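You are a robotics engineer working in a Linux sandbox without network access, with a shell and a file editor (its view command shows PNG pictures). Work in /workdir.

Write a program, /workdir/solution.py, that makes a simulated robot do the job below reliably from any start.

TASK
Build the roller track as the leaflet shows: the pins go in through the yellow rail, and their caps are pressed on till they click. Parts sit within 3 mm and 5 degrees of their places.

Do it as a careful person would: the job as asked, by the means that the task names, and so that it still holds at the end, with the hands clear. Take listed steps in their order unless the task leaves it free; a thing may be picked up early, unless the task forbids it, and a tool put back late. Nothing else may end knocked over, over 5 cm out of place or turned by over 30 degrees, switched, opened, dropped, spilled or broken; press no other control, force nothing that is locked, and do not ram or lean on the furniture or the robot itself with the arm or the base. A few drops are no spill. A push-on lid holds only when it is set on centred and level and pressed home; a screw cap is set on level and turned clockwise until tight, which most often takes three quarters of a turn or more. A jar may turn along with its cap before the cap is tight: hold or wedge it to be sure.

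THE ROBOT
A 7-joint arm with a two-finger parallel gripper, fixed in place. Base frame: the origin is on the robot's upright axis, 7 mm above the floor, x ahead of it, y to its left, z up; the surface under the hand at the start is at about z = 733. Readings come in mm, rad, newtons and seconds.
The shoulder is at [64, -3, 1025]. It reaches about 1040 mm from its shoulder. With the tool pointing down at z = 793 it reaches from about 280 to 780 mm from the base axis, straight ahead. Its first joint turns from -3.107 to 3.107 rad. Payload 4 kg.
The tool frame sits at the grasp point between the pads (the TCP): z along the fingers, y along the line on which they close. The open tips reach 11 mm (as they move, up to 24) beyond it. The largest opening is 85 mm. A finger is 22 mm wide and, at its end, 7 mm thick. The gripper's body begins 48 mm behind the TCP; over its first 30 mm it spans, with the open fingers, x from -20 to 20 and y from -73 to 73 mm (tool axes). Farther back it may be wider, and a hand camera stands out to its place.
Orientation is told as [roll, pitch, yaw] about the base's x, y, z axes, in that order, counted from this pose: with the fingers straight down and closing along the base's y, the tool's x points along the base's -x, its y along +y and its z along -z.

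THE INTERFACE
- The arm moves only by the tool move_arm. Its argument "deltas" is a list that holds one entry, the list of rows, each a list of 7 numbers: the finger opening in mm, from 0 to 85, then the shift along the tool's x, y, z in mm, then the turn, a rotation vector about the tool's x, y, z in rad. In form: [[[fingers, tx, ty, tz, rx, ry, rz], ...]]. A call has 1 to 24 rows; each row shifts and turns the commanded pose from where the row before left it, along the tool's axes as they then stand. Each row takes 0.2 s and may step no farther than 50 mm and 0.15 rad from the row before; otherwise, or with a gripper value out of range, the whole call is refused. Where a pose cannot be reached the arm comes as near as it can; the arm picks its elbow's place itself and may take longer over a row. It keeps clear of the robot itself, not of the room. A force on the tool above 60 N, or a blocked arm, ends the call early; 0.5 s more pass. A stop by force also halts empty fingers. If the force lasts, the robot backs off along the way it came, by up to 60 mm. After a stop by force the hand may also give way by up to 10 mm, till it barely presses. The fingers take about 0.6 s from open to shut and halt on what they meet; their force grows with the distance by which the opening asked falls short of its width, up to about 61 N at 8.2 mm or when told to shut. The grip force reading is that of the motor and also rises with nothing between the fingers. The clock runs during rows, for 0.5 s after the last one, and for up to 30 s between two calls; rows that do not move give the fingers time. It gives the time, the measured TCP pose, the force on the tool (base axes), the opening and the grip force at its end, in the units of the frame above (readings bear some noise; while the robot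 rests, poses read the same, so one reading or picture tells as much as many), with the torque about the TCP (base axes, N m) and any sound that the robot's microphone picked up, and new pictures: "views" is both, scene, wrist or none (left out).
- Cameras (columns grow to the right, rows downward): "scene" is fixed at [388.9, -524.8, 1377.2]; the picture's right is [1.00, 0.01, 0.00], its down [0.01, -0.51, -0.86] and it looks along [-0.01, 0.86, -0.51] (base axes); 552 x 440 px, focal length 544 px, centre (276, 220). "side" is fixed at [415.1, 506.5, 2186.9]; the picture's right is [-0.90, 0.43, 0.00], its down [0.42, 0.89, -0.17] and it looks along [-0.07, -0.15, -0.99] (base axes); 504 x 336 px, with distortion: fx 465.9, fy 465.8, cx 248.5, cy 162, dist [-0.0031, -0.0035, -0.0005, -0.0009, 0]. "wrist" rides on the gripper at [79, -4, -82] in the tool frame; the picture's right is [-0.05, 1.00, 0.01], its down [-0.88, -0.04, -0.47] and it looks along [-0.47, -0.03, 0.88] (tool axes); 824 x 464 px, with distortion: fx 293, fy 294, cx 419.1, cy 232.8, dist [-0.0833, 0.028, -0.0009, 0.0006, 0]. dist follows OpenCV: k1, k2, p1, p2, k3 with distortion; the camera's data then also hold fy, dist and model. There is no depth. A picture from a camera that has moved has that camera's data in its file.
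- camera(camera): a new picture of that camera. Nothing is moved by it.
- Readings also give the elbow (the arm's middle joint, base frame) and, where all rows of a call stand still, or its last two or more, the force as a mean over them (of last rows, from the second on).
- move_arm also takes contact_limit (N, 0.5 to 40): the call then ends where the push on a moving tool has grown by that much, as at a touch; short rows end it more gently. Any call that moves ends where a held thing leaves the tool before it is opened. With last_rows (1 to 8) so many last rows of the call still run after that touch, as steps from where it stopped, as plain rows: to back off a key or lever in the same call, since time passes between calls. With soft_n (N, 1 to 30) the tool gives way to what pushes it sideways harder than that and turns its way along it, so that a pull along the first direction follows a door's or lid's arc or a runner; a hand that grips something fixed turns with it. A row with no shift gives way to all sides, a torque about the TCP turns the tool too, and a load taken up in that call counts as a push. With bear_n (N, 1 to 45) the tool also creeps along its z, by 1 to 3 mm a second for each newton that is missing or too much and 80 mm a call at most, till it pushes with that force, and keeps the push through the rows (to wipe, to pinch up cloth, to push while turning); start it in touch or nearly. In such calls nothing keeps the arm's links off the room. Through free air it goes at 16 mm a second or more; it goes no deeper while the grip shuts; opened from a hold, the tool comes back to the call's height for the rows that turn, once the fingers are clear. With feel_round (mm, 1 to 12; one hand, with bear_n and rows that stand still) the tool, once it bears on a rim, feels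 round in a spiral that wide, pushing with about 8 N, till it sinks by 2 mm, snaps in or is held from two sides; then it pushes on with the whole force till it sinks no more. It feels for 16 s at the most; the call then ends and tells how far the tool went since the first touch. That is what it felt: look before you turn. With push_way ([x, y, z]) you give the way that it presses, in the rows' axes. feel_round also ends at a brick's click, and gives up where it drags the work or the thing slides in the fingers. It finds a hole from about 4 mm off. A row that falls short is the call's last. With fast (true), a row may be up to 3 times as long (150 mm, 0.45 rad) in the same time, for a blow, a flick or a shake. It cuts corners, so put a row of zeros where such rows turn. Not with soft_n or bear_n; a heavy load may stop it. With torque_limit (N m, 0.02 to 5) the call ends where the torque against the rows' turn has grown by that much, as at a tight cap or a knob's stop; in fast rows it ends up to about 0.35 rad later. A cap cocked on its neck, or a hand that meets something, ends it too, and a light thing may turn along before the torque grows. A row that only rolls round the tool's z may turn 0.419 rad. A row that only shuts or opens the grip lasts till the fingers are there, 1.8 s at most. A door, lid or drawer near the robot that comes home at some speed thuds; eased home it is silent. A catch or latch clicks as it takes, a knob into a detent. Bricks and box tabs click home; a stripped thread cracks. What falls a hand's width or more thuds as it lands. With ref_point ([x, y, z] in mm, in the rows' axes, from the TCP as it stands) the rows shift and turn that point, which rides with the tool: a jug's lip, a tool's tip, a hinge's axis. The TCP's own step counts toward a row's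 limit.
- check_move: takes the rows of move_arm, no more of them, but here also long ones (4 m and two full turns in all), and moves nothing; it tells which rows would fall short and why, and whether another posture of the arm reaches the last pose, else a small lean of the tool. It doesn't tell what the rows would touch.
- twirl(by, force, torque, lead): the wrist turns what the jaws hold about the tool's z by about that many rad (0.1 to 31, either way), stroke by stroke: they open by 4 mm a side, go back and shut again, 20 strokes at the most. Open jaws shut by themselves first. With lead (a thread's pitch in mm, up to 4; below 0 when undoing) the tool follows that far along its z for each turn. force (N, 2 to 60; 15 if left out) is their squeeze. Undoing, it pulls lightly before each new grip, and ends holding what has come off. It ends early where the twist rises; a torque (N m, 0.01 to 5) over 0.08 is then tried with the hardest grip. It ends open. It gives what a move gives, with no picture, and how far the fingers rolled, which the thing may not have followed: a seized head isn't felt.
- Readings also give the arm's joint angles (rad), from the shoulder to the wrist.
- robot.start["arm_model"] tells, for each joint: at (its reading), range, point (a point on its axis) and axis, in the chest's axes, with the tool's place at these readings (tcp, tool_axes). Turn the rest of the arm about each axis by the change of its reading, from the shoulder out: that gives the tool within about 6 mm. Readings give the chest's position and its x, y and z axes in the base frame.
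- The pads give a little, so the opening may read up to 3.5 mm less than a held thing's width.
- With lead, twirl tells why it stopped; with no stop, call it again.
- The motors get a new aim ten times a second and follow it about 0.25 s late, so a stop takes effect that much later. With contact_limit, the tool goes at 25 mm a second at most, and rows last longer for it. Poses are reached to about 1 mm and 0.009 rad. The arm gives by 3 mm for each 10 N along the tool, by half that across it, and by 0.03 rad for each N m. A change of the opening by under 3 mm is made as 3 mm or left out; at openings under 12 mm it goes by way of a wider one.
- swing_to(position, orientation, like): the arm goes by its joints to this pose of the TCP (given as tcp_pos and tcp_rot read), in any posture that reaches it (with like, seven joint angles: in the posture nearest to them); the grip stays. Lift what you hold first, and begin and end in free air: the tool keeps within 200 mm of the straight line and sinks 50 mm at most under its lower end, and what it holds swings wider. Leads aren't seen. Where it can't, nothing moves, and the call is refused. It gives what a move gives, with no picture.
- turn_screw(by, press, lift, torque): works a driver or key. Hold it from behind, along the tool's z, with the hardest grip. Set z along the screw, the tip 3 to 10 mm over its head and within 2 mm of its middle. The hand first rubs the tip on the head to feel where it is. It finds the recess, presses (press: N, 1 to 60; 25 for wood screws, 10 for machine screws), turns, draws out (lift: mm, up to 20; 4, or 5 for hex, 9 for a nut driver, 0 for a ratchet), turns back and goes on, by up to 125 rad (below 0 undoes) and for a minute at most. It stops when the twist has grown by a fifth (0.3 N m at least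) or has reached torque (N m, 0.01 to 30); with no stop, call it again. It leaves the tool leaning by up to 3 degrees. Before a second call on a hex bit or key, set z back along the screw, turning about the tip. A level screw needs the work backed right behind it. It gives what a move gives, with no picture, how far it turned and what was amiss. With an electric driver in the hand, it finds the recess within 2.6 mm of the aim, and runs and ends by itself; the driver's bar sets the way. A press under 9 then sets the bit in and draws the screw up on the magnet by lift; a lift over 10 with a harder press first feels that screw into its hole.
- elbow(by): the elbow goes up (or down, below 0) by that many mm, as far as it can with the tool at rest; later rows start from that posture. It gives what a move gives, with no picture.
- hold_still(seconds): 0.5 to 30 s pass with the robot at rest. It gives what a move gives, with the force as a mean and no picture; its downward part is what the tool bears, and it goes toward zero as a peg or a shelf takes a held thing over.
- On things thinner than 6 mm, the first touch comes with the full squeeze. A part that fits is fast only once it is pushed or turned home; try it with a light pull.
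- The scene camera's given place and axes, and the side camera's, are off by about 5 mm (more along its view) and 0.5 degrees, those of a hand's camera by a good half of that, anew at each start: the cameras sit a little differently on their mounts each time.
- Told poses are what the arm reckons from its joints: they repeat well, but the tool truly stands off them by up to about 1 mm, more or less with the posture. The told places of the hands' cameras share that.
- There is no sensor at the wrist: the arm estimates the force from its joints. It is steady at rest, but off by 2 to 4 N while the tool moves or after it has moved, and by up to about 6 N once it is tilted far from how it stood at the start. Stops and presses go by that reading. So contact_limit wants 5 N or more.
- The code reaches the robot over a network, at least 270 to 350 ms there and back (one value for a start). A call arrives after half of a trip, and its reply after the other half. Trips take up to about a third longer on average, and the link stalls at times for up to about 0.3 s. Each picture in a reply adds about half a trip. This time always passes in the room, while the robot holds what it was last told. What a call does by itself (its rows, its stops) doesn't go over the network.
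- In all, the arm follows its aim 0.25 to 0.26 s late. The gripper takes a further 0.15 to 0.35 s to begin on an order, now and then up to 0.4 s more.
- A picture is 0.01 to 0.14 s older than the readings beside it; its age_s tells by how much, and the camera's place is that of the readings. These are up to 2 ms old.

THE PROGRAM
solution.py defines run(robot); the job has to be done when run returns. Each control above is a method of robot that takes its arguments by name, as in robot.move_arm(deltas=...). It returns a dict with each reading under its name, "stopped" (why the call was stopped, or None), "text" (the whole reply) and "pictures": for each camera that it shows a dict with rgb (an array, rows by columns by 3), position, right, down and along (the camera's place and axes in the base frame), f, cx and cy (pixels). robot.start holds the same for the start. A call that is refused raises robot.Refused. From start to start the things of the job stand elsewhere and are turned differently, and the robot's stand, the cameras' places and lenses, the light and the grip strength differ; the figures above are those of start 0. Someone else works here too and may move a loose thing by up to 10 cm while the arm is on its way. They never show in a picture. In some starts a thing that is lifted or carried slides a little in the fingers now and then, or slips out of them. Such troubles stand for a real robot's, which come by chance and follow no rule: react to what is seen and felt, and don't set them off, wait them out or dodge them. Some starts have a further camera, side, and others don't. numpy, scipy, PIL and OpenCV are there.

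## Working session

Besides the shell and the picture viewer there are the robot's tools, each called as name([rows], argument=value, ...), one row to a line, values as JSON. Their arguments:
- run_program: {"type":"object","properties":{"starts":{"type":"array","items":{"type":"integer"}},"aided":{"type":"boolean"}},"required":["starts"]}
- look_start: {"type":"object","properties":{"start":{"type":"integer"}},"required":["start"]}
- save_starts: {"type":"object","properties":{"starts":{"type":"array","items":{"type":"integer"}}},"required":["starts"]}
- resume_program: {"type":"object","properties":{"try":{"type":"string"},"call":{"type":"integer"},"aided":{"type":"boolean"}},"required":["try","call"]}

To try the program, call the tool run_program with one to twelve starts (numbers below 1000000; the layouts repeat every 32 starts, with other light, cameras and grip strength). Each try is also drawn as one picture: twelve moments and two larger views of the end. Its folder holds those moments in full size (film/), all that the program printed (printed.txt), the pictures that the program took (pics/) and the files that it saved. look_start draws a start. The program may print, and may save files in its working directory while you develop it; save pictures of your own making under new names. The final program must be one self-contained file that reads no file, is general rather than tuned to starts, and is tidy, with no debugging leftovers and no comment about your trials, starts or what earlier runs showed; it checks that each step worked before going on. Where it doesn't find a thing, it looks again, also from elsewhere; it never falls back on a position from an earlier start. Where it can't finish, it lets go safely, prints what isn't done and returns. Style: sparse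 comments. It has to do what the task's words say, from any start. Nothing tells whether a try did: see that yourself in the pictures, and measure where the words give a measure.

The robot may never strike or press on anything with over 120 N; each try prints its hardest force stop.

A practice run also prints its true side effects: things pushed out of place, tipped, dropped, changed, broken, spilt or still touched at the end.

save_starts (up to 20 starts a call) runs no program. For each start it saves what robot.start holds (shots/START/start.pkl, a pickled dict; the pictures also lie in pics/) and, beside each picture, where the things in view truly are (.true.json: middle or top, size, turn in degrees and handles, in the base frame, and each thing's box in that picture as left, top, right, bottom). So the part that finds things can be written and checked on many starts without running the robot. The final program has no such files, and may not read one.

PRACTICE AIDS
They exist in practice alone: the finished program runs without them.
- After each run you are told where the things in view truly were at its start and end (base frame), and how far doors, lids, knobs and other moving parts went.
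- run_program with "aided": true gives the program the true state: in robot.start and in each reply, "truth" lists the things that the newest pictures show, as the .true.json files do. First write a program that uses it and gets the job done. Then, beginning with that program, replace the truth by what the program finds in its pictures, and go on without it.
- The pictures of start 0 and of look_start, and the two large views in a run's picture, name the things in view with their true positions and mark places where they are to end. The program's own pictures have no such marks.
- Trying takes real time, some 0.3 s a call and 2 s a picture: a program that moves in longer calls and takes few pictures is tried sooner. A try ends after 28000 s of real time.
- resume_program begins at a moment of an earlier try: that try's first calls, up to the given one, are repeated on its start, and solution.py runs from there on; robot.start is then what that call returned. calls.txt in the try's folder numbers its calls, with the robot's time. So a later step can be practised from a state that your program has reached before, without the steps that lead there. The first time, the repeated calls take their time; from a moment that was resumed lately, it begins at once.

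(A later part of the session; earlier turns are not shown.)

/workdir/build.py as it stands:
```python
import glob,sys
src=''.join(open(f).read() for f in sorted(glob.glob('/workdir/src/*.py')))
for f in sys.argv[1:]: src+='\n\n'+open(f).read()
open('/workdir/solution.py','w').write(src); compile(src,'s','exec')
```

```bash
cd /workdir && cat src/c_parts.py src/c_tall.py src/d_arm.py
```

```text
# ---------------------------------------------------------------- the parts

class Kind:
    """A turned part. Its profile (place on the axis, radius) ends at the end that leads when it is fitted."""

    def __init__(self, name, profile, creases, rest, home):
        self.name, self.rest, self.home = name, rest, home
        self.profile = np.array(profile, float)
        self.half, self.radius = self.profile.max(0)
        normals = unit(np.diff(self.profile, axis=0))[:, ::-1] * [-1, 1]
        self.rings = np.array([(s, r, a, *normals[i - 1], *normals[i], i in creases)
                               for i, (s, r) in enumerate(self.profile) if r > 0
                               for a in np.linspace(0, 2 * np.pi, int(2.4 * r), endpoint=False)]).T
        self.sides = np.array([(s, r) for (s0, r), (s1, r1) in zip(self.profile, self.profile[1:]) if r == r1 and s1 > s0
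                               for s in np.linspace(s0 + 1.5, s1 - 1.5, int(2 * np.sqrt(s1 - s0)))]).T
        self.solids = [(s0, s1, r) for (s0, r), (s1, r1) in zip(self.profile, self.profile[1:]) if r == r1 and s1 > s0]

    def model(self, x, view, full):
        """Edge model for x = middle, heading, slope, scale."""
        part = Part(self, x)
        eye = (view.eye - part.middle) / part.scale
        toward = unit(eye - (eye @ part.axis) * part.axis)
        axes = np.array([part.axis, toward, np.cross(part.axis, toward)])
        eye = axes @ eye
        grazing = np.arccos(np.minimum(self.sides[1] / max(eye[1], 1e-6), 1))
        s, r = np.hstack([self.rings[:2], self.sides, self.sides])
        a = np.r_[self.rings[2], grazing, -grazing]
        local = np.c_[s, r * np.cos(a), r * np.sin(a)]
        points = part.middle + part.scale * local @ axes
        if not full:
            return points
        rays, n = unit(eye - local), self.rings.shape[1]
        outward = rays[:n, 1] * np.cos(a[:n]) + rays[:n, 2] * np.sin(a[:n])
        one, other = (self.rings[k] * rays[:n, 0] + self.rings[k + 1] * outward for k in (3, 5))
        crease = (self.rings[7] > 0) & (np.minimum(one, other) > 0.15)
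        shown = np.r_[(one * other < 0) | crease, grazing > 0, grazing > 0]
        for distance in (0.7, 2, 4, 7, 11, 16):
            ahead = local + distance * rays
            for s0, s1, radius in self.solids:
                shown &= ~((ahead[:, 0] > s0) & (ahead[:, 0] < s1) & (np.hypot(*ahead[:, 1:].T) < radius - 0.01))
        tangents = np.c_[0 * a, -np.sin(a), np.cos(a)]
        tangents[n:] = 1, 0, 0
        return points, tangents @ axes, shown & (np.abs((tangents * rays).sum(1)) < 0.92)


ROLLER = Kind("roller", [(-40, 0), (-40, 11), (-39, 12), (-30, 12), (-30, 16), (-29, 17), (29, 17), (30, 16),
                         (30, 12), (39, 12), (40, 11), (40, 0)], creases=(3, 8), rest=36, home=0)
PIN = Kind("pin", [(-60, 0), (-60, 10.3), (-59.3, 11), (-44, 11), (-44, 7), (56, 7), (60, 4.5), (60, 0)],
           creases=(), rest=29, home=-2)
CAP = Kind("cap", [(-8, 0), (-8, 9.5), (-6.5, 11), (7.6, 11), (8, 10.6), (8, 7.9), (-4, 7.9), (-4, 0)],
           creases=(5,), rest=35, home=54.4)


class Part:
    def __init__(self, kind, x, support=0.0):
        self.kind, self.x, self.support = kind, np.array(x, float), support
        self.middle, self.yaw, self.slope, self.scale = self.x[:3], *self.x[3:]
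        self.axis = level(self.yaw) * np.cos(self.slope) + UP * np.sin(self.slope)

    def at(self, along):
        return self.middle + along * self.scale * self.axis

    def flipped(self):
        return Part.lying(self.kind, self.middle, -self.axis, self.scale, self.support)

    @staticmethod
    def lying(kind, middle, axis, scale, support=0.0):
        return Part(kind, [*middle, heading(axis), np.arcsin(np.clip(axis[2], -1, 1)), scale], support)

    def shifted(self, change):
        """Parameters after a shift ahead, aside and up, and a change of heading and slope."""
        return self.x + np.r_[turn(self.yaw * UP) @ change[:3], change[3:], 0]

    def fitted(self, views, frame, slack=(2, 2, 2, 0.04, 0.02), searches=1):
        def model(change, view, full):
            if not full:
                return self.kind.model(self.shifted(change), view, False)
            points, tangents, shown = self.kind.model(self.shifted(change), view, True)
            return points, tangents, shown & ~frame.hides(points, view.eye)

        change, support = fit_edges(model, views, np.zeros(5), slack, searches)
        return Part(self.kind, self.shifted(change), support)

    def has_its_colour(self, views):
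        spine = np.linspace(self.at(-0.6 * self.kind.half), self.at(0.6 * self.kind.half), 9)
        rgb = np.vstack([view.colour(view.project(spine)) for view in views])
        return np.median(greyness(rgb)) > 0.3 if self.kind is PIN else np.median(redness(rgb)) > 0.17

    def distance(self, points):
        along = (points - self.middle) @ self.axis
        out = np.linalg.norm(np.cross(points - self.middle, self.axis), axis=-1)
        return np.min([np.maximum(out - r, np.maximum(s0 - along, along - s1))
                       for s0, s1, r in self.scale * np.array(self.kind.solids)], axis=0)


def pit_depth(cap, view):
    """By what share the middle of the cap's leading end is darker than the rim all round it."""
    side = level(cap.yaw + np.pi / 2)
    a, b = np.mgrid[-14:15, -14:15][..., None] * cap.scale
    rgb = view.colour(view.project(cap.at(CAP.half) + a * side + b * np.cross(cap.axis, side)))
    red = cv2.blur(np.maximum(rgb[..., 0] - 0.7 * rgb[..., 1], 0) + 5, (3, 3))
    rim = np.min([np.rot90(np.maximum.accumulate(np.rot90(red, k)), -k) for k in range(4)], axis=0)
    return np.percentile(1 - (red / rim)[10:19, 10:19], 75)


def mouth_forward(cap, views):
    """The cap with its axis toward its mouth."""
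    view = max(views, key=lambda view: abs(unit(view.eye - cap.middle) @ cap.axis) * view.sees(view.project(cap.middle), 20))
    if (view.eye - cap.middle) @ cap.axis < 0:
        cap = cap.flipped()
    return cap if pit_depth(cap, view) > 0.11 else cap.flipped()


def redness(rgb):
    return (rgb[..., 0] - rgb[..., 1]) / (rgb[..., 0] + rgb[..., 1] + 15)


def greyness(rgb):
    return np.clip(2 - 5 * np.ptp(rgb, axis=-1) / (rgb.max(-1) + 10), 0, 1)


def cap_scores(rgb, cell):
    red = redness(rgb)
    beside = [sweep(red, yaw, cell, [(20, 0, 6, 14, 1)]) for yaw in rad(np.arange(0, 360, 45))]
    yield 0.0, sweep(red, 0, cell, [(0, 0, 13, 13, 1)]) - np.sort(beside, axis=0)[-2]


def roller_scores(rgb, cell):
    red, light = redness(rgb), np.log(rgb[..., 0] + 20)
    for yaw in rad(np.arange(0, 180, 10)):
        body = sweep(red, yaw, cell, [(0, 0, 52, 26, 1)] + [(0, v, 52, 7, -0.3) for v in (-25, 25)]
                     + [(u, 0, 7, 26, -0.2) for u in (-38, 38)])
        hubs = sweep(light, yaw, cell, [(0, 0, 44, 16, 1)] + [(u, 0, 8, 16, -0.5) for u in (-34, 34)])
        yield yaw, body * np.clip(2 * hubs, 0, 1)


def pin_scores(rgb, cell):
    """Bright steel shows as grey stripes that run along the pin and end with it."""
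    light = cv2.GaussianBlur(np.log(rgb[..., 2] + 20), (0, 0), 1.2 / cell)
    dy, dx = np.gradient(light, cell)
    grey = greyness(rgb)
    for yaw in rad(np.arange(0, 180, 5)):
        slope = sweep(dy * np.cos(yaw) - dx * np.sin(yaw), yaw, cell, [(0, 0, 24, 2, 1)])
        rising, falling = (sweep(np.maximum(sign * slope, 0), yaw, cell, [(0, -3 * sign, 2, 8, 1)]) for sign in (1, -1))
        stripe = np.sqrt(np.maximum(np.minimum(rising, falling), 0)) * grey
        yield yaw, sweep(stripe, yaw, cell, [(0, 0, 105, 5, 1)] + [(u, 0, 20, 5, -0.35) for u in (-72, 72)])


SCORES = {ROLLER: roller_scores, PIN: pin_scores, CAP: cap_scores}


def spot(kind, view, frame, near=None):
    """Guesses (score, middle, heading) for parts of this kind, best first."""
    height, cell = frame.table + kind.rest * frame.scale, 2.0
    above = view.eye[2] - height
    rgb, seen, places = view.plan(height, view.eye if near is None else near, 1.3 * above + 60 if near is None else 130, cell)
    if not seen.any():
        return []
    rgb[~seen] = np.median(rgb[seen], axis=0)
    best, best_yaw = np.zeros(seen.shape), np.zeros(seen.shape)
    for yaw, score in SCORES[kind](rgb, cell):
        best_yaw[score > best] = yaw
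        best = np.maximum(best, score)
    best *= ndimage.binary_erosion(seen, iterations=3) & (np.linalg.norm(places - view.eye, axis=2) < 1.7 * above)
    peaks = np.argwhere((best == ndimage.maximum_filter(best, 13)) & (best > 0.13))
    return sorted(((best[i, j], places[i, j], best_yaw[i, j]) for i, j in peaks), key=lambda guess: -guess[0])


def identify(kind, guess, views, frame):
    """The part that best explains a guess from the first view: on its rest, else wherever it may have fallen."""
    _, middle, yaw = guess
    eye = views[0].eye
    yaws = yaw + rad({ROLLER: [0], PIN: [0, 180], CAP: [0, 45, 90, 135]}[kind])

    def trials(heights, ways):
        return [Part(kind, [*eye + (middle - eye) * (frame.table + height * frame.scale - eye[2]) / (middle - eye)[2],
                            *way, frame.scale]) for height in heights for way in ways]

    def best_of(parts, slope_slack, so_far=()):
        slack = 5, 5, 4, 3 / kind.half, slope_slack
        return max([*so_far] + [part.fitted(views, frame, slack, 2) for part in parts], key=lambda part: part.support)

    best = best_of(trials((kind.rest, kind.rest - 8), [(way, 0) for way in yaws]), 0.025)
    if best.support < 0.68:
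        ways = [(way, slope) for way in yaws for slope in (0, 0.3, -0.3)]
        if kind is CAP:
            ways += [(0, np.pi / 2), (0, -np.pi / 2)]
        best = best_of(trials((11, 23, 36, 50, 65), ways), 0.12, [best])
        shifts = np.array([-0.6, -0.3, 0, 0.3, 0.6]) * kind.half
        best = best_of([Part(kind, part.shifted([shift, 0, 0, 0, 0])) for part in (best, best.flipped())
                        for shift in shifts], 0.06, [best])
    return best


# ---------------------------------------------------------------- the leaflet

def triangulate(views):
    """Places of the marks that two of the views have in common."""
    sift = cv2.SIFT_create(900)
    marks = [sift.detectAndCompute(view.rgb.mean(2).astype(np.uint8), view.free) for view in views]
    marks = [(view, view.rays([k.pt for k in keys]), codes) for view, (keys, codes) in zip(views, marks) if len(keys) > 1]
    points = [np.zeros((0, 3))]
    for (a, rays_a, codes_a), (b, rays_b, codes_b) in combinations(marks, 2):
        pairs = [(m.queryIdx, m.trainIdx) for m, n in cv2.BFMatcher().knnMatch(codes_a, codes_b, 2)
                 if m.distance < 0.85 * n.distance]
        if pairs:
            p, q, base = rays_a[np.array(pairs)[:, 0]], rays_b[np.array(pairs)[:, 1]], b.eye - a.eye
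            normal = np.cross(p, q)
            spread = (normal ** 2).sum(1) + 1e-9
            depth = (np.cross(base, q) * normal).sum(1) / spread
            points.append((a.eye + p * depth[:, None])[(spread > 0.03) & (depth > 60) & (np.abs(unit(normal) @ base) < 1.5)])
    return np.vstack(points)


class Leaflet:
    """The leaning sheet and the room behind it, found as a plane of print that rises over the table."""

    def __init__(self, views, frame):
        points = triangulate(views)
        points = points[(points[:, 2] > frame.table + 15) & (np.linalg.norm(points - frame.middle, axis=1) < 650)]
        tall = points[points[:, 2] > frame.table + 65]
        self.found, self.normals, self.limits = False, np.array([UP]), np.array([frame.table - 100])
        if len(tall) < 20:
            return
        a, b, c = tall[np.random.default_rng(0).integers(len(tall), size=(3, 400))]
        normals = unit(np.cross(b - a, c - a))
        votes = (np.abs(tall @ normals.T - (normals * a).sum(1)) < 3).sum(0) * (np.hypot(*normals[:, :2].T) > 0.5)
        if votes.max() < 15:
            return
        sheet = points[np.abs((points - a[votes.argmax()]) @ normals[votes.argmax()]) < 3]
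        front = np.linalg.eigh(np.cov(sheet.T))[1][:, 0]
        front *= np.sign((frame.middle - sheet.mean(0)) @ front)
        side = unit(np.cross(UP, front))
        left, right = np.percentile(sheet @ side, [0.3, 99.7])
        self.found, self.normals = True, np.array([front, side, -side, UP])
        self.limits = np.array([np.mean(sheet @ front), right + 30, 30 - left, frame.table + 300])

    def distance(self, points):
        return (points @ self.normals.T - self.limits).max(-1)

    def hides(self, point, eye):
        return self.distance(np.linspace(point, eye, 30)).min() < 4


# ---------------------------------------------------------------- the arm

class Setback(Exception):
    """A step did not work out and may be tried again."""


class Dropped(Setback):
    """The part has left the fingers."""


HAND_HULL = np.array([(x, side * y, z) for side in (-1, 1) for x, y, z in [
    (11, 32, 24), (-11, 32, 24), (20, 73, -55), (-20, 73, -55), (85, 20, -75), (110, 20, -95),
    (82, 48, -140), (-58, 20, -85), (35, 35, -220), (-35, 35, -220)]], float)


def hand(yaw, lean=0.0, roll=0.0):
    """Tool axes with the camera looking toward yaw; lean tips the fingers that way, roll turns about it."""
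    return Rotation.from_euler("ZXY", [yaw, roll, -lean]).as_matrix() @ FINGERS_DOWN


class Arm:
    UPPER_ARM, FOREARM, WRIST_TO_TCP = 421.0, 314.0, 310.0

    def __init__(self, robot):
        self.robot, self.last = robot, robot.start
        self.mount, self.clicks, self.loaded = np.zeros(6), 0, False
        self.opening = min(85.0, self.last["gripper_width"])
        self.shoulder = np.array(self.last["chest position"]) + np.r_[self.last["arm_model"]["point"][0][:2], 0]
        self.aim, self.aim_axes = self.tcp, self.axes

    @property
    def tcp(self):
        return np.array(self.last["tcp_pos"], float)

    @property
    def axes(self):
        return axes_of(self.last["tcp_rot"])

    @property
    def force(self):
        return np.array(self.last.get("mean force", self.last["contact_force"]), float)

    @property
    def width(self):
        return self.last["gripper_width"]

    def follow(self, poses, step=45.0, rest=0, **options):
        """Moves through (place, axes) poses. Returns why it ended early, or None."""
        rows, first_axes = [], self.aim_axes
        for place, axes in poses:
            shift, twist = place - self.aim, Rotation.from_matrix(self.aim_axes.T @ axes).as_rotvec()
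            count = int(max(np.linalg.norm(shift) / step, np.linalg.norm(twist) / 0.145)) + 1
            for _ in range(count):
                rows.append([self.opening, *(shift @ self.aim_axes / count), *(twist / count)])
                self.aim_axes = self.aim_axes @ turn(twist / count)
            self.aim = np.array(place, float)
        rows = np.array(rows + [[self.opening] + [0] * 6] * rest, float).tolist()
        views = options.pop("views", None)
        while rows:
            chunk, rows = rows[:24], rows[24:]
            self.last = self.robot.move_arm(deltas=[chunk], **options, **({"views": views} if views and not rows else {}))
            self.clicks += any(sound in str(self.last.get("heard")) for sound in ("snap", "click"))
            ended = self.last["stopped"] or next((key for key in self.last if key.startswith("out of reach")), None)
            if ended:
                straight = "row's line" in ended and np.allclose(first_axes, self.aim_axes, atol=1e-3)
                self.anchor(1, 0 if straight else 1)
            if self.loaded and (self.width < self.opening + 2.5 or "left the tool" in str(ended)):
                self.loaded = False
                self.anchor(1, 1)
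                raise Dropped("the part slipped out of the fingers")
            if ended:
                return ended
        return None

    def anchor(self, place_share, axes_share):
        """Draws the reckoned aim toward the measured pose."""
        self.aim = self.aim + place_share * (self.tcp - self.aim)
        self.aim_axes = self.aim_axes @ turn(axes_share * Rotation.from_matrix(self.aim_axes.T @ self.axes).as_rotvec())

    def go(self, place, axes=None, **options):
        """A move that has to arrive."""
        ended = self.follow([(place, self.aim_axes if axes is None else axes)], **options)
        if ended:
            raise Setback(ended)

    def jaws(self, opening):
        self.opening = float(opening)
        self.follow([], rest=3)

    def look(self):
        if "wrist" not in (self.last.get("pictures") or {}):
            self.follow([], rest=1, views="wrist")
        return View(self.last, "wrist", self.mount)

    def settle(self, place, axes, point=np.zeros(3)):
        """Goes through free air and corrects the aim till a point of the tool truly is where this pose puts it."""
        for share in (0.8, 0.6, 0.5, 0):
            self.go(place, axes, step=12, rest=1)
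            miss = self.tcp - place + (self.axes - axes) @ point
            self.aim = self.aim + share * miss
            if np.linalg.norm(miss) < 0.6:
                return

    def spare_reach(self, place, axes):
        """About how many millimetres are left before the elbow or the wrist comes to its end."""
        wrist = place - self.WRIST_TO_TCP * axes[:, 2] - self.shoulder
        span = np.linalg.norm(wrist)
        droop = np.arccos(np.clip((span ** 2 + self.FOREARM ** 2 - self.UPPER_ARM ** 2) / (2 * span * self.FOREARM), -1, 1))
        bend = angle_between(turn(droop * unit(np.cross(UP, wrist))) @ wrist, axes[:, 2])
        return min(self.UPPER_ARM + self.FOREARM - 17 - span, span - 260, 200 * (1.95 - bend))

    def within_reach(self, place, axes):
        """The place, drawn toward the robot as far as it has to be."""
        while self.spare_reach(place, axes) < 0 and np.hypot(*(place - self.shoulder)[:2]) > 300:
            place = place - 5 * level(heading(place - self.shoulder))
        return place

    def polar(self, place, axes, near=-np.pi):
        """A pose as radius, bearing, height, the wrist's twist (taken nearest to `near`) and the tool's tilt."""
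        out = place - self.shoulder
        bearing = heading(out)
        tilt = unit(np.cross(-UP, axes[:, 2])) * angle_between(-UP, axes[:, 2])
        twist = heading(-(turn(-tilt) @ axes)[:, 0]) - bearing
        return np.r_[np.hypot(*out[:2]), bearing, place[2], near + (twist - near + np.pi) % (2 * np.pi) - np.pi,
                     turn(-bearing * UP) @ tilt]

    def from_polar(self, q):
        place = (self.shoulder + q[0] * level(q[1])) * [1, 1, 0] + q[2] * UP
        return place, turn(turn(q[1] * UP) @ q[4:]) @ hand(q[1] + q[3])

    def route(self, place, axes, radius):
        """Poses from here to there that swing and twist no farther out than the radius."""
        start = self.polar(self.aim, self.aim_axes, self.last["joint angles"][6] - np.pi)
        corners = np.array([start, start, self.polar(place, axes), self.polar(place, axes)])
        corners[1:3, 0] = np.minimum(corners[1:3, 0], radius)
        poses = []
        for a, b in zip(corners, corners[1:]):
            change = b - a
            span = np.linalg.norm(change[:3] * [1, max(a[0], b[0]), 1]) / 43
            count = int(np.ceil(max(span, np.linalg.norm([change[1] + change[3], *change[4:]]) / 0.135)))
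            poses += [self.from_polar(a + change * (k + 1) / count) for k in range(count)]
        return poses or [(place, axes)]

    def raise_elbow(self):
        if abs(self.last["joint angles"][2]) > 0.9:
            self.last = self.robot.elbow(by=300)

    def take_posture(self, bearing):
        """Brings the empty hand high and near, with the elbow up and the wrist in the middle of its range."""
        self.follow([(np.r_[self.aim[:2], max(self.aim[2], TOLD_TABLE + 250)], self.aim_axes)])
        for radius in (400, 340, 460):
            place, axes = self.from_polar(np.r_[radius, bearing, TOLD_TABLE + 330, -np.pi / 2, 0, 0, 0])
            try:
                self.last = self.robot.swing_to(position=place.tolist(), orientation=rpy_of(axes).tolist(),
                                                like=[float(bearing), 0.25, 0, 1.5, 0, 1.4, 1.57])
            except self.robot.Refused:
                continue
            self.anchor(1, 1)
            return
```

```bash
cd /workdir && sed -n 1,340p src/e_job.py
```

```text
# ---------------------------------------------------------------- the job

ROLLS = rad(sorted(range(-36, 37, 3), key=abs))
SEATS = (3, 2, 1, 0)


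class BadGrip(Setback):
    """The part has to be put down and taken anew."""


class Stuck(Exception):
    """The job cannot go on."""


def finger_points(opening):
    """Points on the ends of the fingers, in the tool frame."""
    tip = tip_reach(opening)
    sections = (11, 0, 0), (11, 4, 0), (11, 7.5, 0), (8, 13, 3), (11, 13, 12), (11, 15, 25), (11, 16, 38), (14, 32, 42)
    return np.array([(x * width, side * (opening / 2 + y), tip - back)
                     for side in (-1, 1) for x in np.linspace(-1, 1, 5) for width, y, back in sections])


def roomiest(plans, room):
    """The first plan with room enough, or else the one that lacks least."""
    tried = []
    for plan in plans:
        tried.append((room(plan), plan))
        if tried[-1][0] >= 0:
            break
    return max(tried, key=lambda entry: entry[0])[1]


class Job:
    def __init__(self, robot):
        self.robot, self.arm = robot, Arm(robot)
        self.frame = self.leaflet = self.overview = None
        self.measured = self.inspected = False
        self.grip = self.source = self.fallen = None
        self.tries_with_grip = 0
        self.guesses, self.neighbours, self.failed_grasps = {}, [], []
        self.done = {ROLLER: set(), PIN: set(), CAP: set()}
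        self.shifted_pins = set()

    # ------------------------------------------------------------ getting about

    def room(self, poses):
        """Millimetres to spare at these poses: in reach, and to the leaflet, the frame and the table."""
        spare = []
        for place, axes in poses:
            hull = place + HAND_HULL @ axes.T
            body = hull[HAND_HULL[:, 2] < 0]
            if self.arm.loaded:
                hull = np.vstack([hull, self.held(place, axes).at(self.grip[0].half + 10)])
            spare += [self.arm.spare_reach(place, axes), self.leaflet.distance(hull).min() - 10,
                      self.frame.distance(body).min() - 8, body[:, 2].min() - self.frame.table - 55]
        return min(spare)

    def rise(self):
        arm, height = self.arm, self.frame.table + 108
        if arm.aim[2] < height - 4:
            arm.go(arm.within_reach(np.r_[arm.aim[:2], height], arm.aim_axes), step=25)

    def travel(self, place, axes):
        """Goes over everything that lies on the table, then down to the pose."""
        arm = self.arm
        self.rise()
        over = arm.within_reach(np.r_[place[:2], max(place[2], self.frame.table + 108)], axes)
        route = roomiest((arm.route(over, axes, radius) for radius in range(860, 360, -30)), self.room)
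        ended = arm.follow(route, step=25 if arm.loaded else 45)
        if ended:
            raise Setback(ended)
        arm.raise_elbow()
        arm.anchor(0.8, 0.3)
        arm.go(place, axes, step=20, rest=1, views="wrist")

    def view_from(self, along, across, up, facing, lean=0):
        frame, arm = self.frame, self.arm
        axes = hand(frame.yaw + rad(facing), rad(lean))
        self.travel(arm.within_reach(frame.middle + np.array([along, across, up]) @ frame.axes, axes), axes)
        return arm.look()

    # ------------------------------------------------------------ finding things

    def frame_guesses(self):
        start, arm = self.robot.start, self.arm
        for camera in ("scene", "wrist", "side"):
            if camera in start["pictures"]:
                yield from spot_frames(View(start, camera))
        for bearing in rad([0, 45, 90, 135, 90, 45, 0, -45, -90, -135]):
            arm.take_posture(bearing)
            yield from spot_frames(arm.look())
            yield from spot_frames(View({**arm.last, **self.robot.camera(camera="scene")}, "scene"))

    def find_frame(self):
        """Measures the frame from all round, and with it how the hand camera truly sits."""
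        arm = self.arm
        arm.opening = 85
        arm.take_posture(heading(arm.tcp - arm.shoulder))
        for guess in self.frame_guesses():
            self.frame, self.leaflet = guess, Leaflet([], guess)
            views = [self.view_from(0, 30, 160, -90)]
            nearer = spot_frames(views[0], guess.middle, 300)
            if not nearer:
                continue
            self.frame = Frame(fit_edges(frame_model(), views, nearer[0].x, (10, 10, 15, 0.08, 0), shade=rail_shade)[0])
            views += [self.view_from(*station) for station in (
                (0, 65, 65, -90), (0, 65, 62, -90, 25), (-50, 0, 90, 180, -10),
                (0, -30, 120, 90), (0, -65, 65, 90), (0, -65, 62, 90, 25))]
            x, slack = np.r_[self.frame.x, np.zeros(6)], (5, 5, 8, 0.03, 0.04, 3, 3, 3, 0.006, 0.006, 0.006)
            for _ in range(2):
                x, support = fit_edges(frame_model(), views, x, slack, shade=rail_shade)
            note("frame", x, support)
            if support > 0.65:
                self.frame, arm.mount, self.measured = Frame(x), x[5:], True
                return
        raise Stuck("the frame cannot be found")

    def survey(self, along=0):
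        self.arm.opening = 85
        stations = [(along, v, 210, 90 if v < 0 else -90, -5) for v in (-330, -200, -70, 70, 200, 330)]
        if self.frame.local(self.arm.tcp)[1] > 0:
            stations.reverse()
        self.overview, self.guesses = [self.view_from(*station) for station in stations], {}
        leaflet = Leaflet(self.overview, self.frame)
        if leaflet.found:
            self.leaflet = leaflet

    def at_home(self, kind, index, frame=None):
        frame = frame or self.frame
        axis = -frame.across if kind is CAP else frame.across
        return Part.lying(kind, frame.seat(index, kind.home) - 0.5 * UP, axis, frame.scale)

    def fitted_parts(self, *kinds):
        return [self.at_home(kind, index) for kind in kinds or self.done for index in self.done[kind]]

    def seen_at_home(self, kind, index, views):
        home = self.at_home(kind, index)
        part = home.fitted(views, self.frame, (1.5, 0.7, 0, 0.01, 0), 0)
        note("home", kind.name, index, self.frame.axes @ (part.middle - home.middle), part.support)
        return (part.support > 0.35 and np.linalg.norm(part.middle - home.middle) < 3
                and (kind is PIN or part.has_its_colour(views)))

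    def seat_of(self, part):
        """The seat in whose hole this pin is caught or on whose pin this cap sits, if any."""
        across = {PIN: 1 - Frame.HALF_WIDTH, CAP: PIN.home + PIN.half - 2}.get(part.kind)
        return next((index for index in SEATS if across and part.distance(self.frame.seat(index, across)) < 0), None)

    def inspect(self):
        """Looks at the track from both sides and strikes off what is not in its place."""
        self.arm.opening = 85
        yellow, blue = self.view_from(0, -25, 85, 90), self.view_from(0, 25, 85, -90)
        caught = self.seat_of(self.fallen) if self.fallen else None
        for index in SEATS:
            if index in self.done[CAP] and not self.seen_at_home(CAP, index, [blue]):
                self.done[CAP].remove(index)
            if index in self.done[PIN] - self.done[CAP] and not self.seen_at_home(PIN, index, [yellow, blue]):
                self.shifted_pins.add(index)
            if self.seen_at_home(ROLLER, index, [yellow, blue]):
                self.done[ROLLER].add(index)
            elif index not in self.done[PIN] and index != caught:
                self.done[ROLLER].discard(index)
        self.inspected = True

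    def spot_loose(self, kind, views, near=None):
        """Guesses for loose parts; the leaflet's pictures and the fitted parts are left out."""
        guesses, red_parts = [], [] if kind is PIN else self.fitted_parts(ROLLER, CAP)
        for guess, view in sorted(((guess, view) for view in views for guess in spot(kind, view, self.frame, near)),
                                  key=lambda entry: -entry[0][0]):
            sight = guess[1] + np.arange(0, 40, 3)[:, None] * unit(view.eye - guess[1])
            taken = red_parts + [Part(kind, [*middle, yaw, 0, self.frame.scale]) for _, middle, yaw in guesses]
            if not self.leaflet.hides(guess[1], view.eye) and all(part.distance(sight).min() > 3 for part in taken):
                guesses.append(guess)
        return guesses

    def guess_from_overview(self, kind):
        """As many likely places as parts are wanted, nearest first, and two less likely ones."""
        shoulder, wanted = self.arm.shoulder, 4 - len(self.done[kind])
        guesses = [guess for guess in self.spot_loose(kind, self.overview) if np.linalg.norm(guess[1] - shoulder) < 950]
        likely = sorted(guesses[:wanted], key=lambda guess: np.linalg.norm(guess[1] - shoulder))
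        if kind is CAP and len(likely) > 1:
            crosswise = heading(likely[0][1] - likely[-1][1]) + np.pi / 2
            likely = [(score, middle, crosswise) for score, middle, _ in likely]
        if self.fallen and self.fallen.kind is kind:
            place = np.r_[self.fallen.middle[:2], self.frame.table + kind.rest]
            likely = [(1, place, self.fallen.yaw)] + sorted(likely, key=lambda guess: np.linalg.norm(guess[1] - place))
        note("guesses", kind.name, [(round(g[0], 2), g[1][:2]) for g in likely + guesses[wanted:wanted + 2]])
        return likely + guesses[wanted:wanted + 2]

    def look_over(self, kind, guess):
        """Views of a place, from nearly above and from both sides, and the loose parts that they show."""
        arm, (_, middle, yaw) = self.arm, guess
        stations = ([(30, 0, 135), (-20, 55, 105), (-20, -55, 105)] if kind is PIN else
                    [(55, 0, 100), (5, 50, 78), (5, -50, 78)])

        def poses(way, roll, spread):
            axes, lowest = hand(way, 0, roll), self.frame.table + 108 + 25 * abs(np.sin(roll))
            places = [middle + ahead * level(way) + spread * aside * level(way + np.pi / 2) - back * axes[:, 2]
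                      for ahead, aside, back in stations]
            return [(place - axes[:, 2] * max(lowest - place[2], 0) / np.cos(roll), axes) for place in places]

        ways = sorted((yaw, yaw + np.pi), key=lambda way: level(way) @ arm.aim_axes[:, 0])
        if self.frame.distance(middle) < 40:
            ways.sort(key=lambda way: level(way) @ self.frame.across * self.frame.local(middle)[1])
        arm.opening, views = 80, []
        for place, axes in roomiest((poses(way, roll, spread) for spread in (1, 0.7) for roll in ROLLS for way in ways),
                                    self.room):
            self.travel(arm.within_reach(place, axes), axes)
            views.append(arm.look())
        guesses = sorted(self.spot_loose(kind, views[:1], middle)[:5], key=lambda g: np.linalg.norm(g[1] - middle))
        parts = []
        for guess in guesses[:3] + [guess]:
            if all(other.distance(guess[1]) > 3 for other in parts):
                part = identify(kind, guess, views, self.frame)
                note("   id", round(guess[0], 2), part, part.has_its_colour(views)) if part.support < 0.62 else None
                if (part.support > 0.52 and part.has_its_colour(views) and self.leaflet.distance(part.middle) > 8
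                        and all(other.distance(part.middle) > 0 for other in parts + self.fitted_parts(kind))):
                    parts.append(part)
        note("seen", kind.name, middle, parts)
        return views, parts

    def find(self, kind):
        """A loose part that can be taken, and the views of it. Where the known places fail, it surveys anew."""
        for along in (None, 0, -90, 60):
            if along is not None:
                self.survey(along)
            if kind not in self.guesses:
                self.guesses[kind] = self.guess_from_overview(kind)
            guesses, put_off = self.guesses[kind], 0
            while guesses:
                guess = guesses.pop(0)
                views, parts = self.look_over(kind, guess)
                if not parts:
                    continue
                part, *self.neighbours = sorted(parts, key=lambda part: np.linalg.norm(part.middle - guess[1]))
                guesses[:] = [other for other in guesses if part.distance(other[1]) > 8]
                off_centre = np.hypot(*(part.middle - guess[1])[:2]) > 35
                spare = self.grasp_room(roomiest(self.grasps(part), self.grasp_room))
                if put_off < 4 and (off_centre or spare < 0 and self.neighbours):
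                    put_off += 1
                    guesses.insert(0 if off_centre else 1, (1, part.middle, part.yaw))
                elif spare > -12:
                    return part, views
        raise Stuck(f"no loose {kind.name} can be found within reach")

    # ------------------------------------------------------------ holding things

    def held(self, place=None, axes=None):
        """The part in the fingers, with the tool at this pose or where it is now."""
        kind, middle, axis = self.grip
        if place is None:
            place, axes = self.arm.tcp, self.arm.axes
        return Part.lying(kind, place + axes @ middle, axes @ axis, self.frame.scale)

    def keep_grip(self, part):
        self.grip = part.kind, (part.middle - self.arm.tcp) @ self.arm.axes, part.axis @ self.arm.axes

    def pose_for(self, middle, axis, up):
        """The tool's pose that gives the held part this place and axis, with the hand toward `up`."""
        _, offset, own_axis = self.grip
        bases = []
        for ahead, over in ((axis, up), (own_axis, -UP)):
            side = unit(np.cross(over, ahead))
            bases.append(np.array([ahead, side, np.cross(ahead, side)]))
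        axes = bases[0].T @ bases[1]
        return middle - axes @ offset, axes

    def on_rest(self, part):
        return abs(part.middle[2] - self.frame.table - part.kind.rest * part.scale) < 4 and abs(part.slope) < 0.1

    def grasps(self, part):
        """Ways to take a part as (place, axes, opening), plainest first."""
        kind, diameter = part.kind, 2 * part.kind.radius * part.scale
        opening = diameter + 8
        along, usual_lean, deepest, free_depth = {
            ROLLER: (0, 0, 11, 22), PIN: (-56, rad(20), 7, 17), CAP: (-6.7, 0, 8, 22)}[kind]
        if not self.on_rest(part):
            free_depth = diameter / 2 - 1.5
        ways = [(end.yaw, end.slope + usual_lean + extra, 2 * abs(extra))
                for end in ([part] if kind is PIN else [part, part.flipped()])
                for extra in rad([0, -6, 6, -12, 12, -20, 20, -30, 30, -40])]
        if kind is CAP and abs(part.slope) > 1.1:
            along, free_depth = 0, CAP.half * part.scale - 0.7
            ways = [(self.frame.yaw + way, lean, 0) for way in rad(np.arange(0, 360, 30)) for lean in rad([28, -28])]
        choices = [(cost + abs(roll) + 0.05 * level(way) @ self.arm.aim_axes[:, 0], way, lean, roll)
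                   for way, lean, cost in ways for roll in ROLLS]
        for _, way, lean, roll in sorted(choices):
            corner = 11 * abs(np.sin(lean))
            depth = min(deepest, free_depth - corner - (opening / 2 + 9) * abs(np.sin(roll)))
            if kind is CAP and self.on_rest(part):
                depth = min(depth, 3.8 - corner)
            if depth > 1.3:
                axes = turn(roll * part.axis) @ hand(way, lean)
                yield part.at(along) - (tip_reach(diameter) - depth) * axes[:, 2], axes, opening

    def grasp_room(self, grasp):
        place, axes, opening = grasp
        fingers = place + finger_points(opening) @ axes.T
        gaps = [self.frame.rail_distance(fingers)] + [part.distance(fingers) for part in self.neighbours + self.fitted_parts()]
        spare = min(self.room([(place, axes), (place - 50 * axes[:, 2], axes)]), np.min(gaps) - 1, 0)
        failures = sum(np.linalg.norm(place - old_place) < 6 and abs((axes * old_axes).sum(0)).min() > 0.99
                       for old_place, old_axes in self.failed_grasps)
        return spare - 3 * failures

    def pick(self, kind):
        arm = self.arm
        part, views = self.find(kind)
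        self.guesses[kind].insert(0, (1, part.middle, part.yaw))
        if kind is CAP:
            part = mouth_forward(part, views)
        place, axes, opening = roomiest(self.grasps(part), self.grasp_room)
        arm.opening = opening + 16
        self.travel(place - 50 * axes[:, 2], axes)
        views.append(arm.look())
        part = part.fitted(views, self.frame)
        again = part.fitted(views[-1:], self.frame, (0.5, 0.5, 0, 0, 0), 0)
        note("pick", kind.name, part, again.support)
        if again.support < max(0.25, 0.5 * part.support):
            raise Setback(f"the {kind.name} is no longer where it was")
        part = mouth_forward(again, views) if kind is CAP else again
        place, axes, arm.opening = roomiest(self.grasps(part), self.grasp_room)
        note("grasp", np.degrees(Rotation.from_matrix(axes @ FINGERS_DOWN).as_euler("ZXY")), self.grasp_room((place, axes, arm.opening)))
        over = place - 50 * axes[:, 2], axes
        if angle_between(axes[:, 0], arm.aim_axes[:, 0]) > 0.5:
            self.travel(*over)
        try:
            self.close_on(part, place, axes)
        except Setback:
            self.failed_grasps.append((place, axes))
            arm.jaws(opening)
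            arm.follow([over], step=15)
            raise
        self.guesses[kind].pop(0)
        if self.on_rest(part) or not self.source or self.source.kind is not kind:
            self.source = part
        if self.seat_of(part) is None:
            arm.go(arm.aim - 12 * axes[:, 2] if abs(part.slope) > 0.1 else arm.aim + 12 * UP, step=6)
            arm.go(*over, step=20)
        elif kind is CAP:
```

```bash
cd /workdir && sed -n 341,700p src/e_job.py
```

```text
            self.shifted_pins.add(self.seat_of(part))
            arm.go(arm.aim + 18 * self.frame.across, step=3)

    def close_on(self, part, place, axes):
        arm, kind = self.arm, part.kind
        arm.settle(place - (kind.radius + 14) * axes[:, 2], axes)
        if arm.follow([(place, axes)], contact_limit=8):
            note("met", (place - arm.tcp) @ axes)
            if (place - arm.tcp) @ axes[:, 2] > (2 if kind is CAP else 4):
                raise Setback(f"the fingers met something beside the {kind.name}")
            arm.go(arm.aim - 0.7 * axes[:, 2])
        diameter = 2 * kind.radius * part.scale
        arm.jaws(diameter - 7 if kind is ROLLER else 0)
        note("grip", arm.width, diameter, arm.last["gripper_force"], (arm.tcp - place) @ axes, arm.force)
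        if not diameter - 3 < arm.width < diameter + 1.2:
            raise Setback(f"the fingers did not close on the {kind.name}")
        self.keep_grip(part)
        self.grip = kind, self.grip[1] * [1, 0, 1], unit(self.grip[2] * [1, 0, 1])
        arm.loaded, self.tries_with_grip, self.failed_grasps = True, 0, []

    def check_hold(self):
        """Sees how the part sits in the fingers now."""
        views, before = [self.arm.look()], self.held()
        part = before.fitted(views, self.frame, (0.7, 0.5, 0.3, 0.01, 0.02), 0)
        for slack in (2.5, 6):
            slid = before.fitted(views, self.frame, (slack, 0.7, slack, 0.01, 0.025 * slack), 2)
            if slid.support > part.support + 0.08:
                part = slid
        note("hold", part.kind.name, self.frame.axes @ (part.middle - before.middle), part.x[3:5] - before.x[3:5], part.support)
        if part.support < 0.3:
            raise BadGrip(f"the {part.kind.name} has turned in the fingers")
        self.keep_grip(part)

    def frame_from_here(self):
        """The frame as it appears in this posture of the arm."""
        model = frame_model(set(SEATS) - self.done[ROLLER])
        x, support = fit_edges(model, [self.arm.look()], self.frame.x, (0.5, 0.5, 0.2, 0.002, 0))
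        return Frame(x) if support > 0.5 and np.linalg.norm(x[:3] - self.frame.middle) < 1.5 else self.frame

    def upright_for(self, goals):
        """The way up for the hand, as near to upright as lets it take the part through these (middle, axis)."""
        def room(up):
            return self.room(self.pose_for(*goal, up) for goal in goals) - 3

        up = roomiest((turn(roll * self.frame.across) @ UP for roll in ROLLS), room)
        if room(up) < -12:
            raise BadGrip("the hand has no room with the part held like this")
        return up

    def release(self, by=10):
        arm = self.arm
        arm.loaded = False
        arm.jaws(arm.width + by)
        arm.follow([(arm.aim - 35 * arm.aim_axes[:, 2], arm.aim_axes)], step=15)

    def put_back(self):
        """Lays the held part down on the rest that it came from, as level as the hand can."""
        arm, source = self.arm, self.source
        ways = [source.yaw] if source.kind is PIN else [source.yaw, source.yaw + np.pi]
        plans = ([self.pose_for(source.middle + (lift + source.kind.half * abs(np.sin(tilt))) * UP,
                                level(way) * np.cos(tilt) + UP * np.sin(tilt), turn(roll * level(way)) @ UP)
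                  for lift in (35, 10, -0.5)]
                 for tilt in rad([0, 7, -7, 14, -14, 21, -21, 28, -28]) for roll in ROLLS for way in ways)
        over, near, down = roomiest(plans, self.room)
        self.travel(*over)
        arm.settle(*near)
        arm.follow([down], step=2, contact_limit=6)
        note("put back", self.held())
        if source.kind in self.guesses:
            self.guesses[source.kind].insert(0, (1, source.middle, source.yaw))
        self.release()

    # ------------------------------------------------------------ the three steps

    def lay_roller(self, index):
        arm = self.arm
        way = np.copysign(1, self.held().axis @ self.frame.across)
        goal = self.frame.seat(index) + 42 * UP, way * self.frame.across
        up = self.upright_for([goal, (self.frame.seat(index), goal[1])])
        self.travel(*self.pose_for(*goal, up))
        self.check_hold()
        frame = self.frame_from_here()
        for aside in (0, 1.2, -1.2, 2.4, -2.4):
            seat = frame.seat(index, aside)
            arm.settle(*self.pose_for(seat + 28 * UP, way * frame.across, up))
            arm.follow([self.pose_for(seat - 1.5 * UP, way * frame.across, up)], contact_limit=7)
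            note("lowered", aside, frame.local(self.held().middle), frame.axes @ arm.force)
            if frame.local(self.held().middle)[2] < 4:
                break
        else:
            raise Setback("the roller does not go down between the rails")
        self.release(8)
        if not self.seen_at_home(ROLLER, index, [arm.look()]):
            raise Dropped("the roller does not lie in its cradles")
        self.done[ROLLER].add(index)

    def insert_pin(self, index):
        arm, frame = self.arm, self.frame

        def entered(depth, aside=0, above=0):
            """The head starts high, over whatever lies beside the frame, and sinks as the pin goes in."""
            axis = unit(frame.across - UP * np.interp(depth, (8, 20, 40), (0.07, 0.025, 0)))
            hole = frame.seat(index, -Frame.HALF_WIDTH) + aside * frame.along + above * UP
            return hole + (depth - PIN.half) * frame.scale * axis, axis

        def depth_now():
            return frame.local(self.held().at(PIN.half))[1] + Frame.HALF_WIDTH

        def push_to(depth, step, *offset):
            """Goes on after a bump for as long as the pin gains ground."""
            for _ in range(8):
                start = depth_now()
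                stops = [d for d in (8, 20, 40) if start + 2 < d < depth] + [depth]
                bumped = arm.follow([self.pose_for(*entered(d, *offset), up) for d in stops], step=step, contact_limit=16)
                note("pin in", depth_now(), offset, frame.axes @ arm.force)
                if not bumped or depth_now() < start + 0.7:
                    return

        up = self.upright_for([entered(-8, 0, 25), entered(40), entered(104)])
        if self.seat_of(self.held()) is None:
            self.travel(*self.pose_for(*entered(-14, 0, 14), up))
            self.check_hold()
            frame = self.frame_from_here()
            up = self.upright_for([entered(-8, 0, 25), entered(40), entered(104)])
            for offset in ((0, 0), (0, 3), (0, -3), (3, 0), (-3, 0)):
                arm.settle(*self.pose_for(*entered(-4, *offset), up), self.grip[1] + PIN.half * frame.scale * self.grip[2])
                push_to(14, 2, *offset)
                if depth_now() > 10:
                    break
        else:
            arm.follow([self.pose_for(*entered(depth_now()), up)], step=2, contact_limit=16)
            push_to(depth_now() + 10, 2)
        if depth_now() > 10:
            head = self.held().at(-52)
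            axis = unit(frame.seat(index, 2 - Frame.HALF_WIDTH) - head) if depth_now() < 50 else self.held().axis
            self.keep_grip(Part.lying(PIN, head + 52 * frame.scale * axis, axis, frame.scale))
            push_to(99, 4)
        if depth_now() < 80:
            arm.follow([self.pose_for(*entered(d), up) for d in (40, 20, 8, -14) if d < depth_now()], step=6)
            raise Setback("the pin does not go in")
        self.release(12)
        self.done[PIN].add(index)
        self.shifted_pins.add(index)
        self.push_pin_home(index)

    def push_pin_home(self, index):
        """Pushes on the head with the edge of the fingers; a held cap stays behind that edge."""
        arm, frame = self.arm, self.frame
        facing, aside = (np.sign(self.grip[2][0]), arm.width / 2 + 4) if arm.loaded else (1, 0)
        head = self.at_home(PIN, index).at(-PIN.half) - 11 * frame.across
        plans = ([(head + way - axes @ [0, aside, tip_reach(0) - 5], axes)
                  for way in (30 * UP - 30 * frame.across, -30 * frame.across, 8 * frame.across)]
                 for axes in (hand(frame.yaw + facing * np.pi / 2, 0, roll) for roll in ROLLS))
        over, behind, through = roomiest(plans, self.room)
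        arm.opening = 0
        self.travel(*over)
        arm.go(*behind, contact_limit=8)
        for limit in (10, 20, 30):
            arm.follow([through], step=3, contact_limit=limit)
            short = (head - arm.tcp) @ frame.across
            note("pushed", short, frame.axes @ arm.force)
            if short < 1.3:
                break
        arm.go(arm.aim - 14 * frame.across, step=10)
        arm.go(*over, step=20)
        if short < -5:
            self.done[PIN].discard(index)
        if not -5 <= short < 2:
            raise Setback("the pin is not felt at home")
        self.shifted_pins.discard(index)

    def press_cap(self, index):
        arm, frame, tilt = self.arm, self.frame, rad(25)

        def hooked(tilt, up):
            """The cap, tilted so that the upper edge of its bore rests on the pin just past the pin's taper."""
            axis = -frame.across * np.cos(tilt) - up * np.sin(tilt)
            over = up * np.cos(tilt) - frame.across * np.sin(tilt)
            rest = self.at_home(PIN, index, frame).at(PIN.half - 6.3) + 7 * frame.scale * up
            return rest - frame.scale * (7.4 * axis + 7.3 * over), axis

        def way_up():
            (middle, axis), home = hooked(tilt, UP), self.at_home(CAP, index)
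            up = self.upright_for([(middle + 25 * UP, axis), (middle, axis), (home.middle, home.axis)])
            place, axes = self.pose_for(home.middle, home.axis, up)
            if frame.rail_distance(place + finger_points(arm.width) @ axes.T).min() < 0.5:
                raise BadGrip("the fingers would meet the rail before the cap is home")
            return up

        up = way_up()
        if index in self.shifted_pins:
            self.push_pin_home(index)
        middle, axis = hooked(0, up)
        self.travel(*self.pose_for(middle + 14 * frame.across + 24 * UP, axis, up))
        self.check_hold()
        frame = self.frame_from_here()
        up = way_up()
        place, axes = self.pose_for(*hooked(tilt, up), up)
        arm.go(place + 9 * frame.across + 20 * up, axes, step=10)
        arm.settle(place + 9 * frame.across + 1.5 * up, axes)
        self.shifted_pins.add(index)
        arm.clicks = 0
        try:
            arm.go(place + 1.5 * up, step=3, rest=2)
            arm.go(place - 3.5 * up, step=2, rest=2)
            note("rests", frame.axes @ (arm.tcp - place), frame.axes @ arm.force)
            poses = [self.pose_for(*hooked(angle, up), up) for angle in np.linspace(tilt, 0, 9)[1:]]
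            arm.follow([(place - 3.5 * up, axes) for place, axes in poses], rest=2)
            note("level", frame.axes @ (arm.tcp - poses[-1][0]), frame.axes @ arm.force)
            self.rock_on(frame, up)
        except Setback:
            if arm.loaded:
                arm.follow([(arm.aim + 18 * frame.across, arm.aim_axes)], step=3)
            raise
        self.release(12)
        if not self.seen_at_home(CAP, index, [arm.look()]):
            self.inspected = False
        self.done[CAP].add(index)

    def rock_on(self, frame, up):
        """Presses the cap on. The pin slides from a straight push, so it is jammed sideways in the rails
        while the cap is rocked ahead about the side on which it bears."""
        arm, ahead = self.arm, -frame.across
        side = np.cross(up, ahead)
        centre = self.held().at(4.5)

        def pose(advance, aside, angle):
            axis = turn(angle * up) @ ahead
            return self.pose_for(centre + advance * ahead + aside * side - 4.5 * frame.scale * axis, axis, up)

        advance = angle = 0.0
        for stroke in range(18):
            way, load = (-1) ** stroke, 9 + max(0, stroke - 3) * 1.5
            arm.go(*pose(advance, way * load, angle), step=5, rest=2)
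            if abs((self.held().at(4.5) - centre) @ side) > 0.6 * load:
                break
            for goal in (0, -0.1 * way):
                if not arm.clicks:
                    advance, angle = advance + 7 * abs(goal - angle), goal
                    arm.go(*pose(advance, way * load, angle), rest=2)
            note("rock", stroke, "cmd", round(advance, 1), "now", frame.axes @ (self.held().at(4.5) - centre), "gap", frame.local(self.held().at(8))[1] - 46, frame.axes @ arm.force, arm.width, "SNAP" * arm.clicks)
            advance = (self.held().at(4.5) - centre) @ ahead
            if arm.clicks:
                break
        arm.go(*pose(advance, 0, 0), step=3, rest=2)
        if not arm.clicks:
            raise Setback("the cap did not click")

    # ------------------------------------------------------------ the whole

    def fit_one(self, kind):
        if self.arm.loaded and (self.tries_with_grip >= 2 or self.grip[0] is not kind):
            self.put_back()
        if not self.arm.loaded:
            self.pick(kind)
        self.tries_with_grip += 1
        index = self.seat_of(self.held())
        if index is None:
            index = next(index for index in SEATS if index not in self.done[kind])
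        {ROLLER: self.lay_roller, PIN: self.insert_pin, CAP: self.press_cap}[kind](index)
        if len(self.done[kind]) == 4:
            self.inspected = False

    def take_step(self):
        """Does whatever is due next. False once the track is built and seen to be."""
        kind = next((kind for kind in self.done if len(self.done[kind]) < 4), None)
        if not self.measured:
            self.find_frame()
            self.inspected = True
        elif not self.overview:
            self.survey()
        elif not self.inspected:
            self.inspect()
        elif kind:
            self.fit_one(kind)
        else:
            return False
        return True

    def build(self):
        setbacks = most_fitted = 0
        for _ in range(120):
            try:
                if not self.take_step():
                    return
            except (Setback, self.robot.Refused) as trouble:
                note("SETBACK", str(trouble))
                print(f"Setback: {trouble}")
                setbacks += 1
                if setbacks > 10:
                    raise Stuck(trouble)
                if isinstance(trouble, BadGrip):
                    self.tries_with_grip = 2
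                if isinstance(trouble, Dropped):
                    self.fallen, self.overview, self.inspected = self.held(), None, False
                self.arm.anchor(1, 1)
            fitted = len(self.fitted_parts())
            if fitted > most_fitted:
                setbacks, most_fitted = 0, fitted
        raise Stuck("the parts do not stay in place")

    def stand_clear(self):
        """Puts down what is still held and takes the hand away."""
        for _ in range(3):
            try:
                if self.arm.loaded:
                    self.put_back()
                if self.measured:
                    self.view_from(-40, 25, 170, -90)
                return
            except (Setback, self.robot.Refused):
                self.arm.anchor(1, 1)


def run(robot):
    job = Job(robot)
    try:
        job.build()
        print("The track is built: four rollers, four pins, and four caps that clicked.")
    except Stuck as trouble:
        left = ", ".join(f"{4 - len(seats)} {kind.name}s" for kind, seats in job.done.items())
        print(f"Not finished, as {trouble}. Still to be fitted: {left}.")
    job.stand_clear()
```

```bash
cd /workdir && sed -i 's/if (part.support > 0.52 and part.has_its_colour/if (part.support > 0.48 and part.has_its_colour/' src/e_job.py && python3 build.py logger.py && cat summ.py | head -40; ls runs | tail
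```

```text
import pickle, json, numpy as np
def things(s):
    st=pickle.load(open(f'shots/{s}/start.pkl','rb'))
    T={}
    for c in st['pictures']:
        for t in json.load(open(f'shots/{s}/pics/000_{c}.true.json'))['things']:
            T[(t['name'],tuple(t['centre']))]=t
    return st,list(T.values())
if __name__=='__main__':
  for s in range(32):
    st,T=things(s)
    tz=min(t['foot_top_z'][0] for t in T if t['name']=='roller')-18.3
    o=f"{s} {len(st['pictures'])} f{st['pictures']['wrist']['f']:.0f} b{np.degrees(np.arctan2(st['tcp_pos'][1],st['tcp_pos'][0]-60)):.0f}"
    for n in ('roller','axle pin','axle cap'):
        L=[t for t in T if t['name']==n]
        r=[np.hypot(t['centre'][0]-60,t['centre'][1]) for t in L]; c=np.mean([t['centre'] for t in L],0)
        o+=f" | {n[-3:]} r{min(r):.0f}-{max(r):.0f} b{np.degrees(np.arctan2(c[1],c[0]-60)):.0f} "+','.join(f"{t['centre'][2]-tz:.0f}"+('' if abs(t['tilt']-90)<2 else f"/{t['tilt']}") for t in (L if n=='axle pin' or any(abs(t['tilt']-90)>=2 for t in L) else L[:1]))
    for t in T:
        if t['name']=='leaflet': o+=f" | leaf r{np.hypot(t['centre'][0]-60,t['centre'][1]):.0f} {t['size']}"
    print(o)
017_start3
017_start9
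018_start33
018_start35
018_start44
018_start73
018_start82
018_start88
020_start106
020_start33
```

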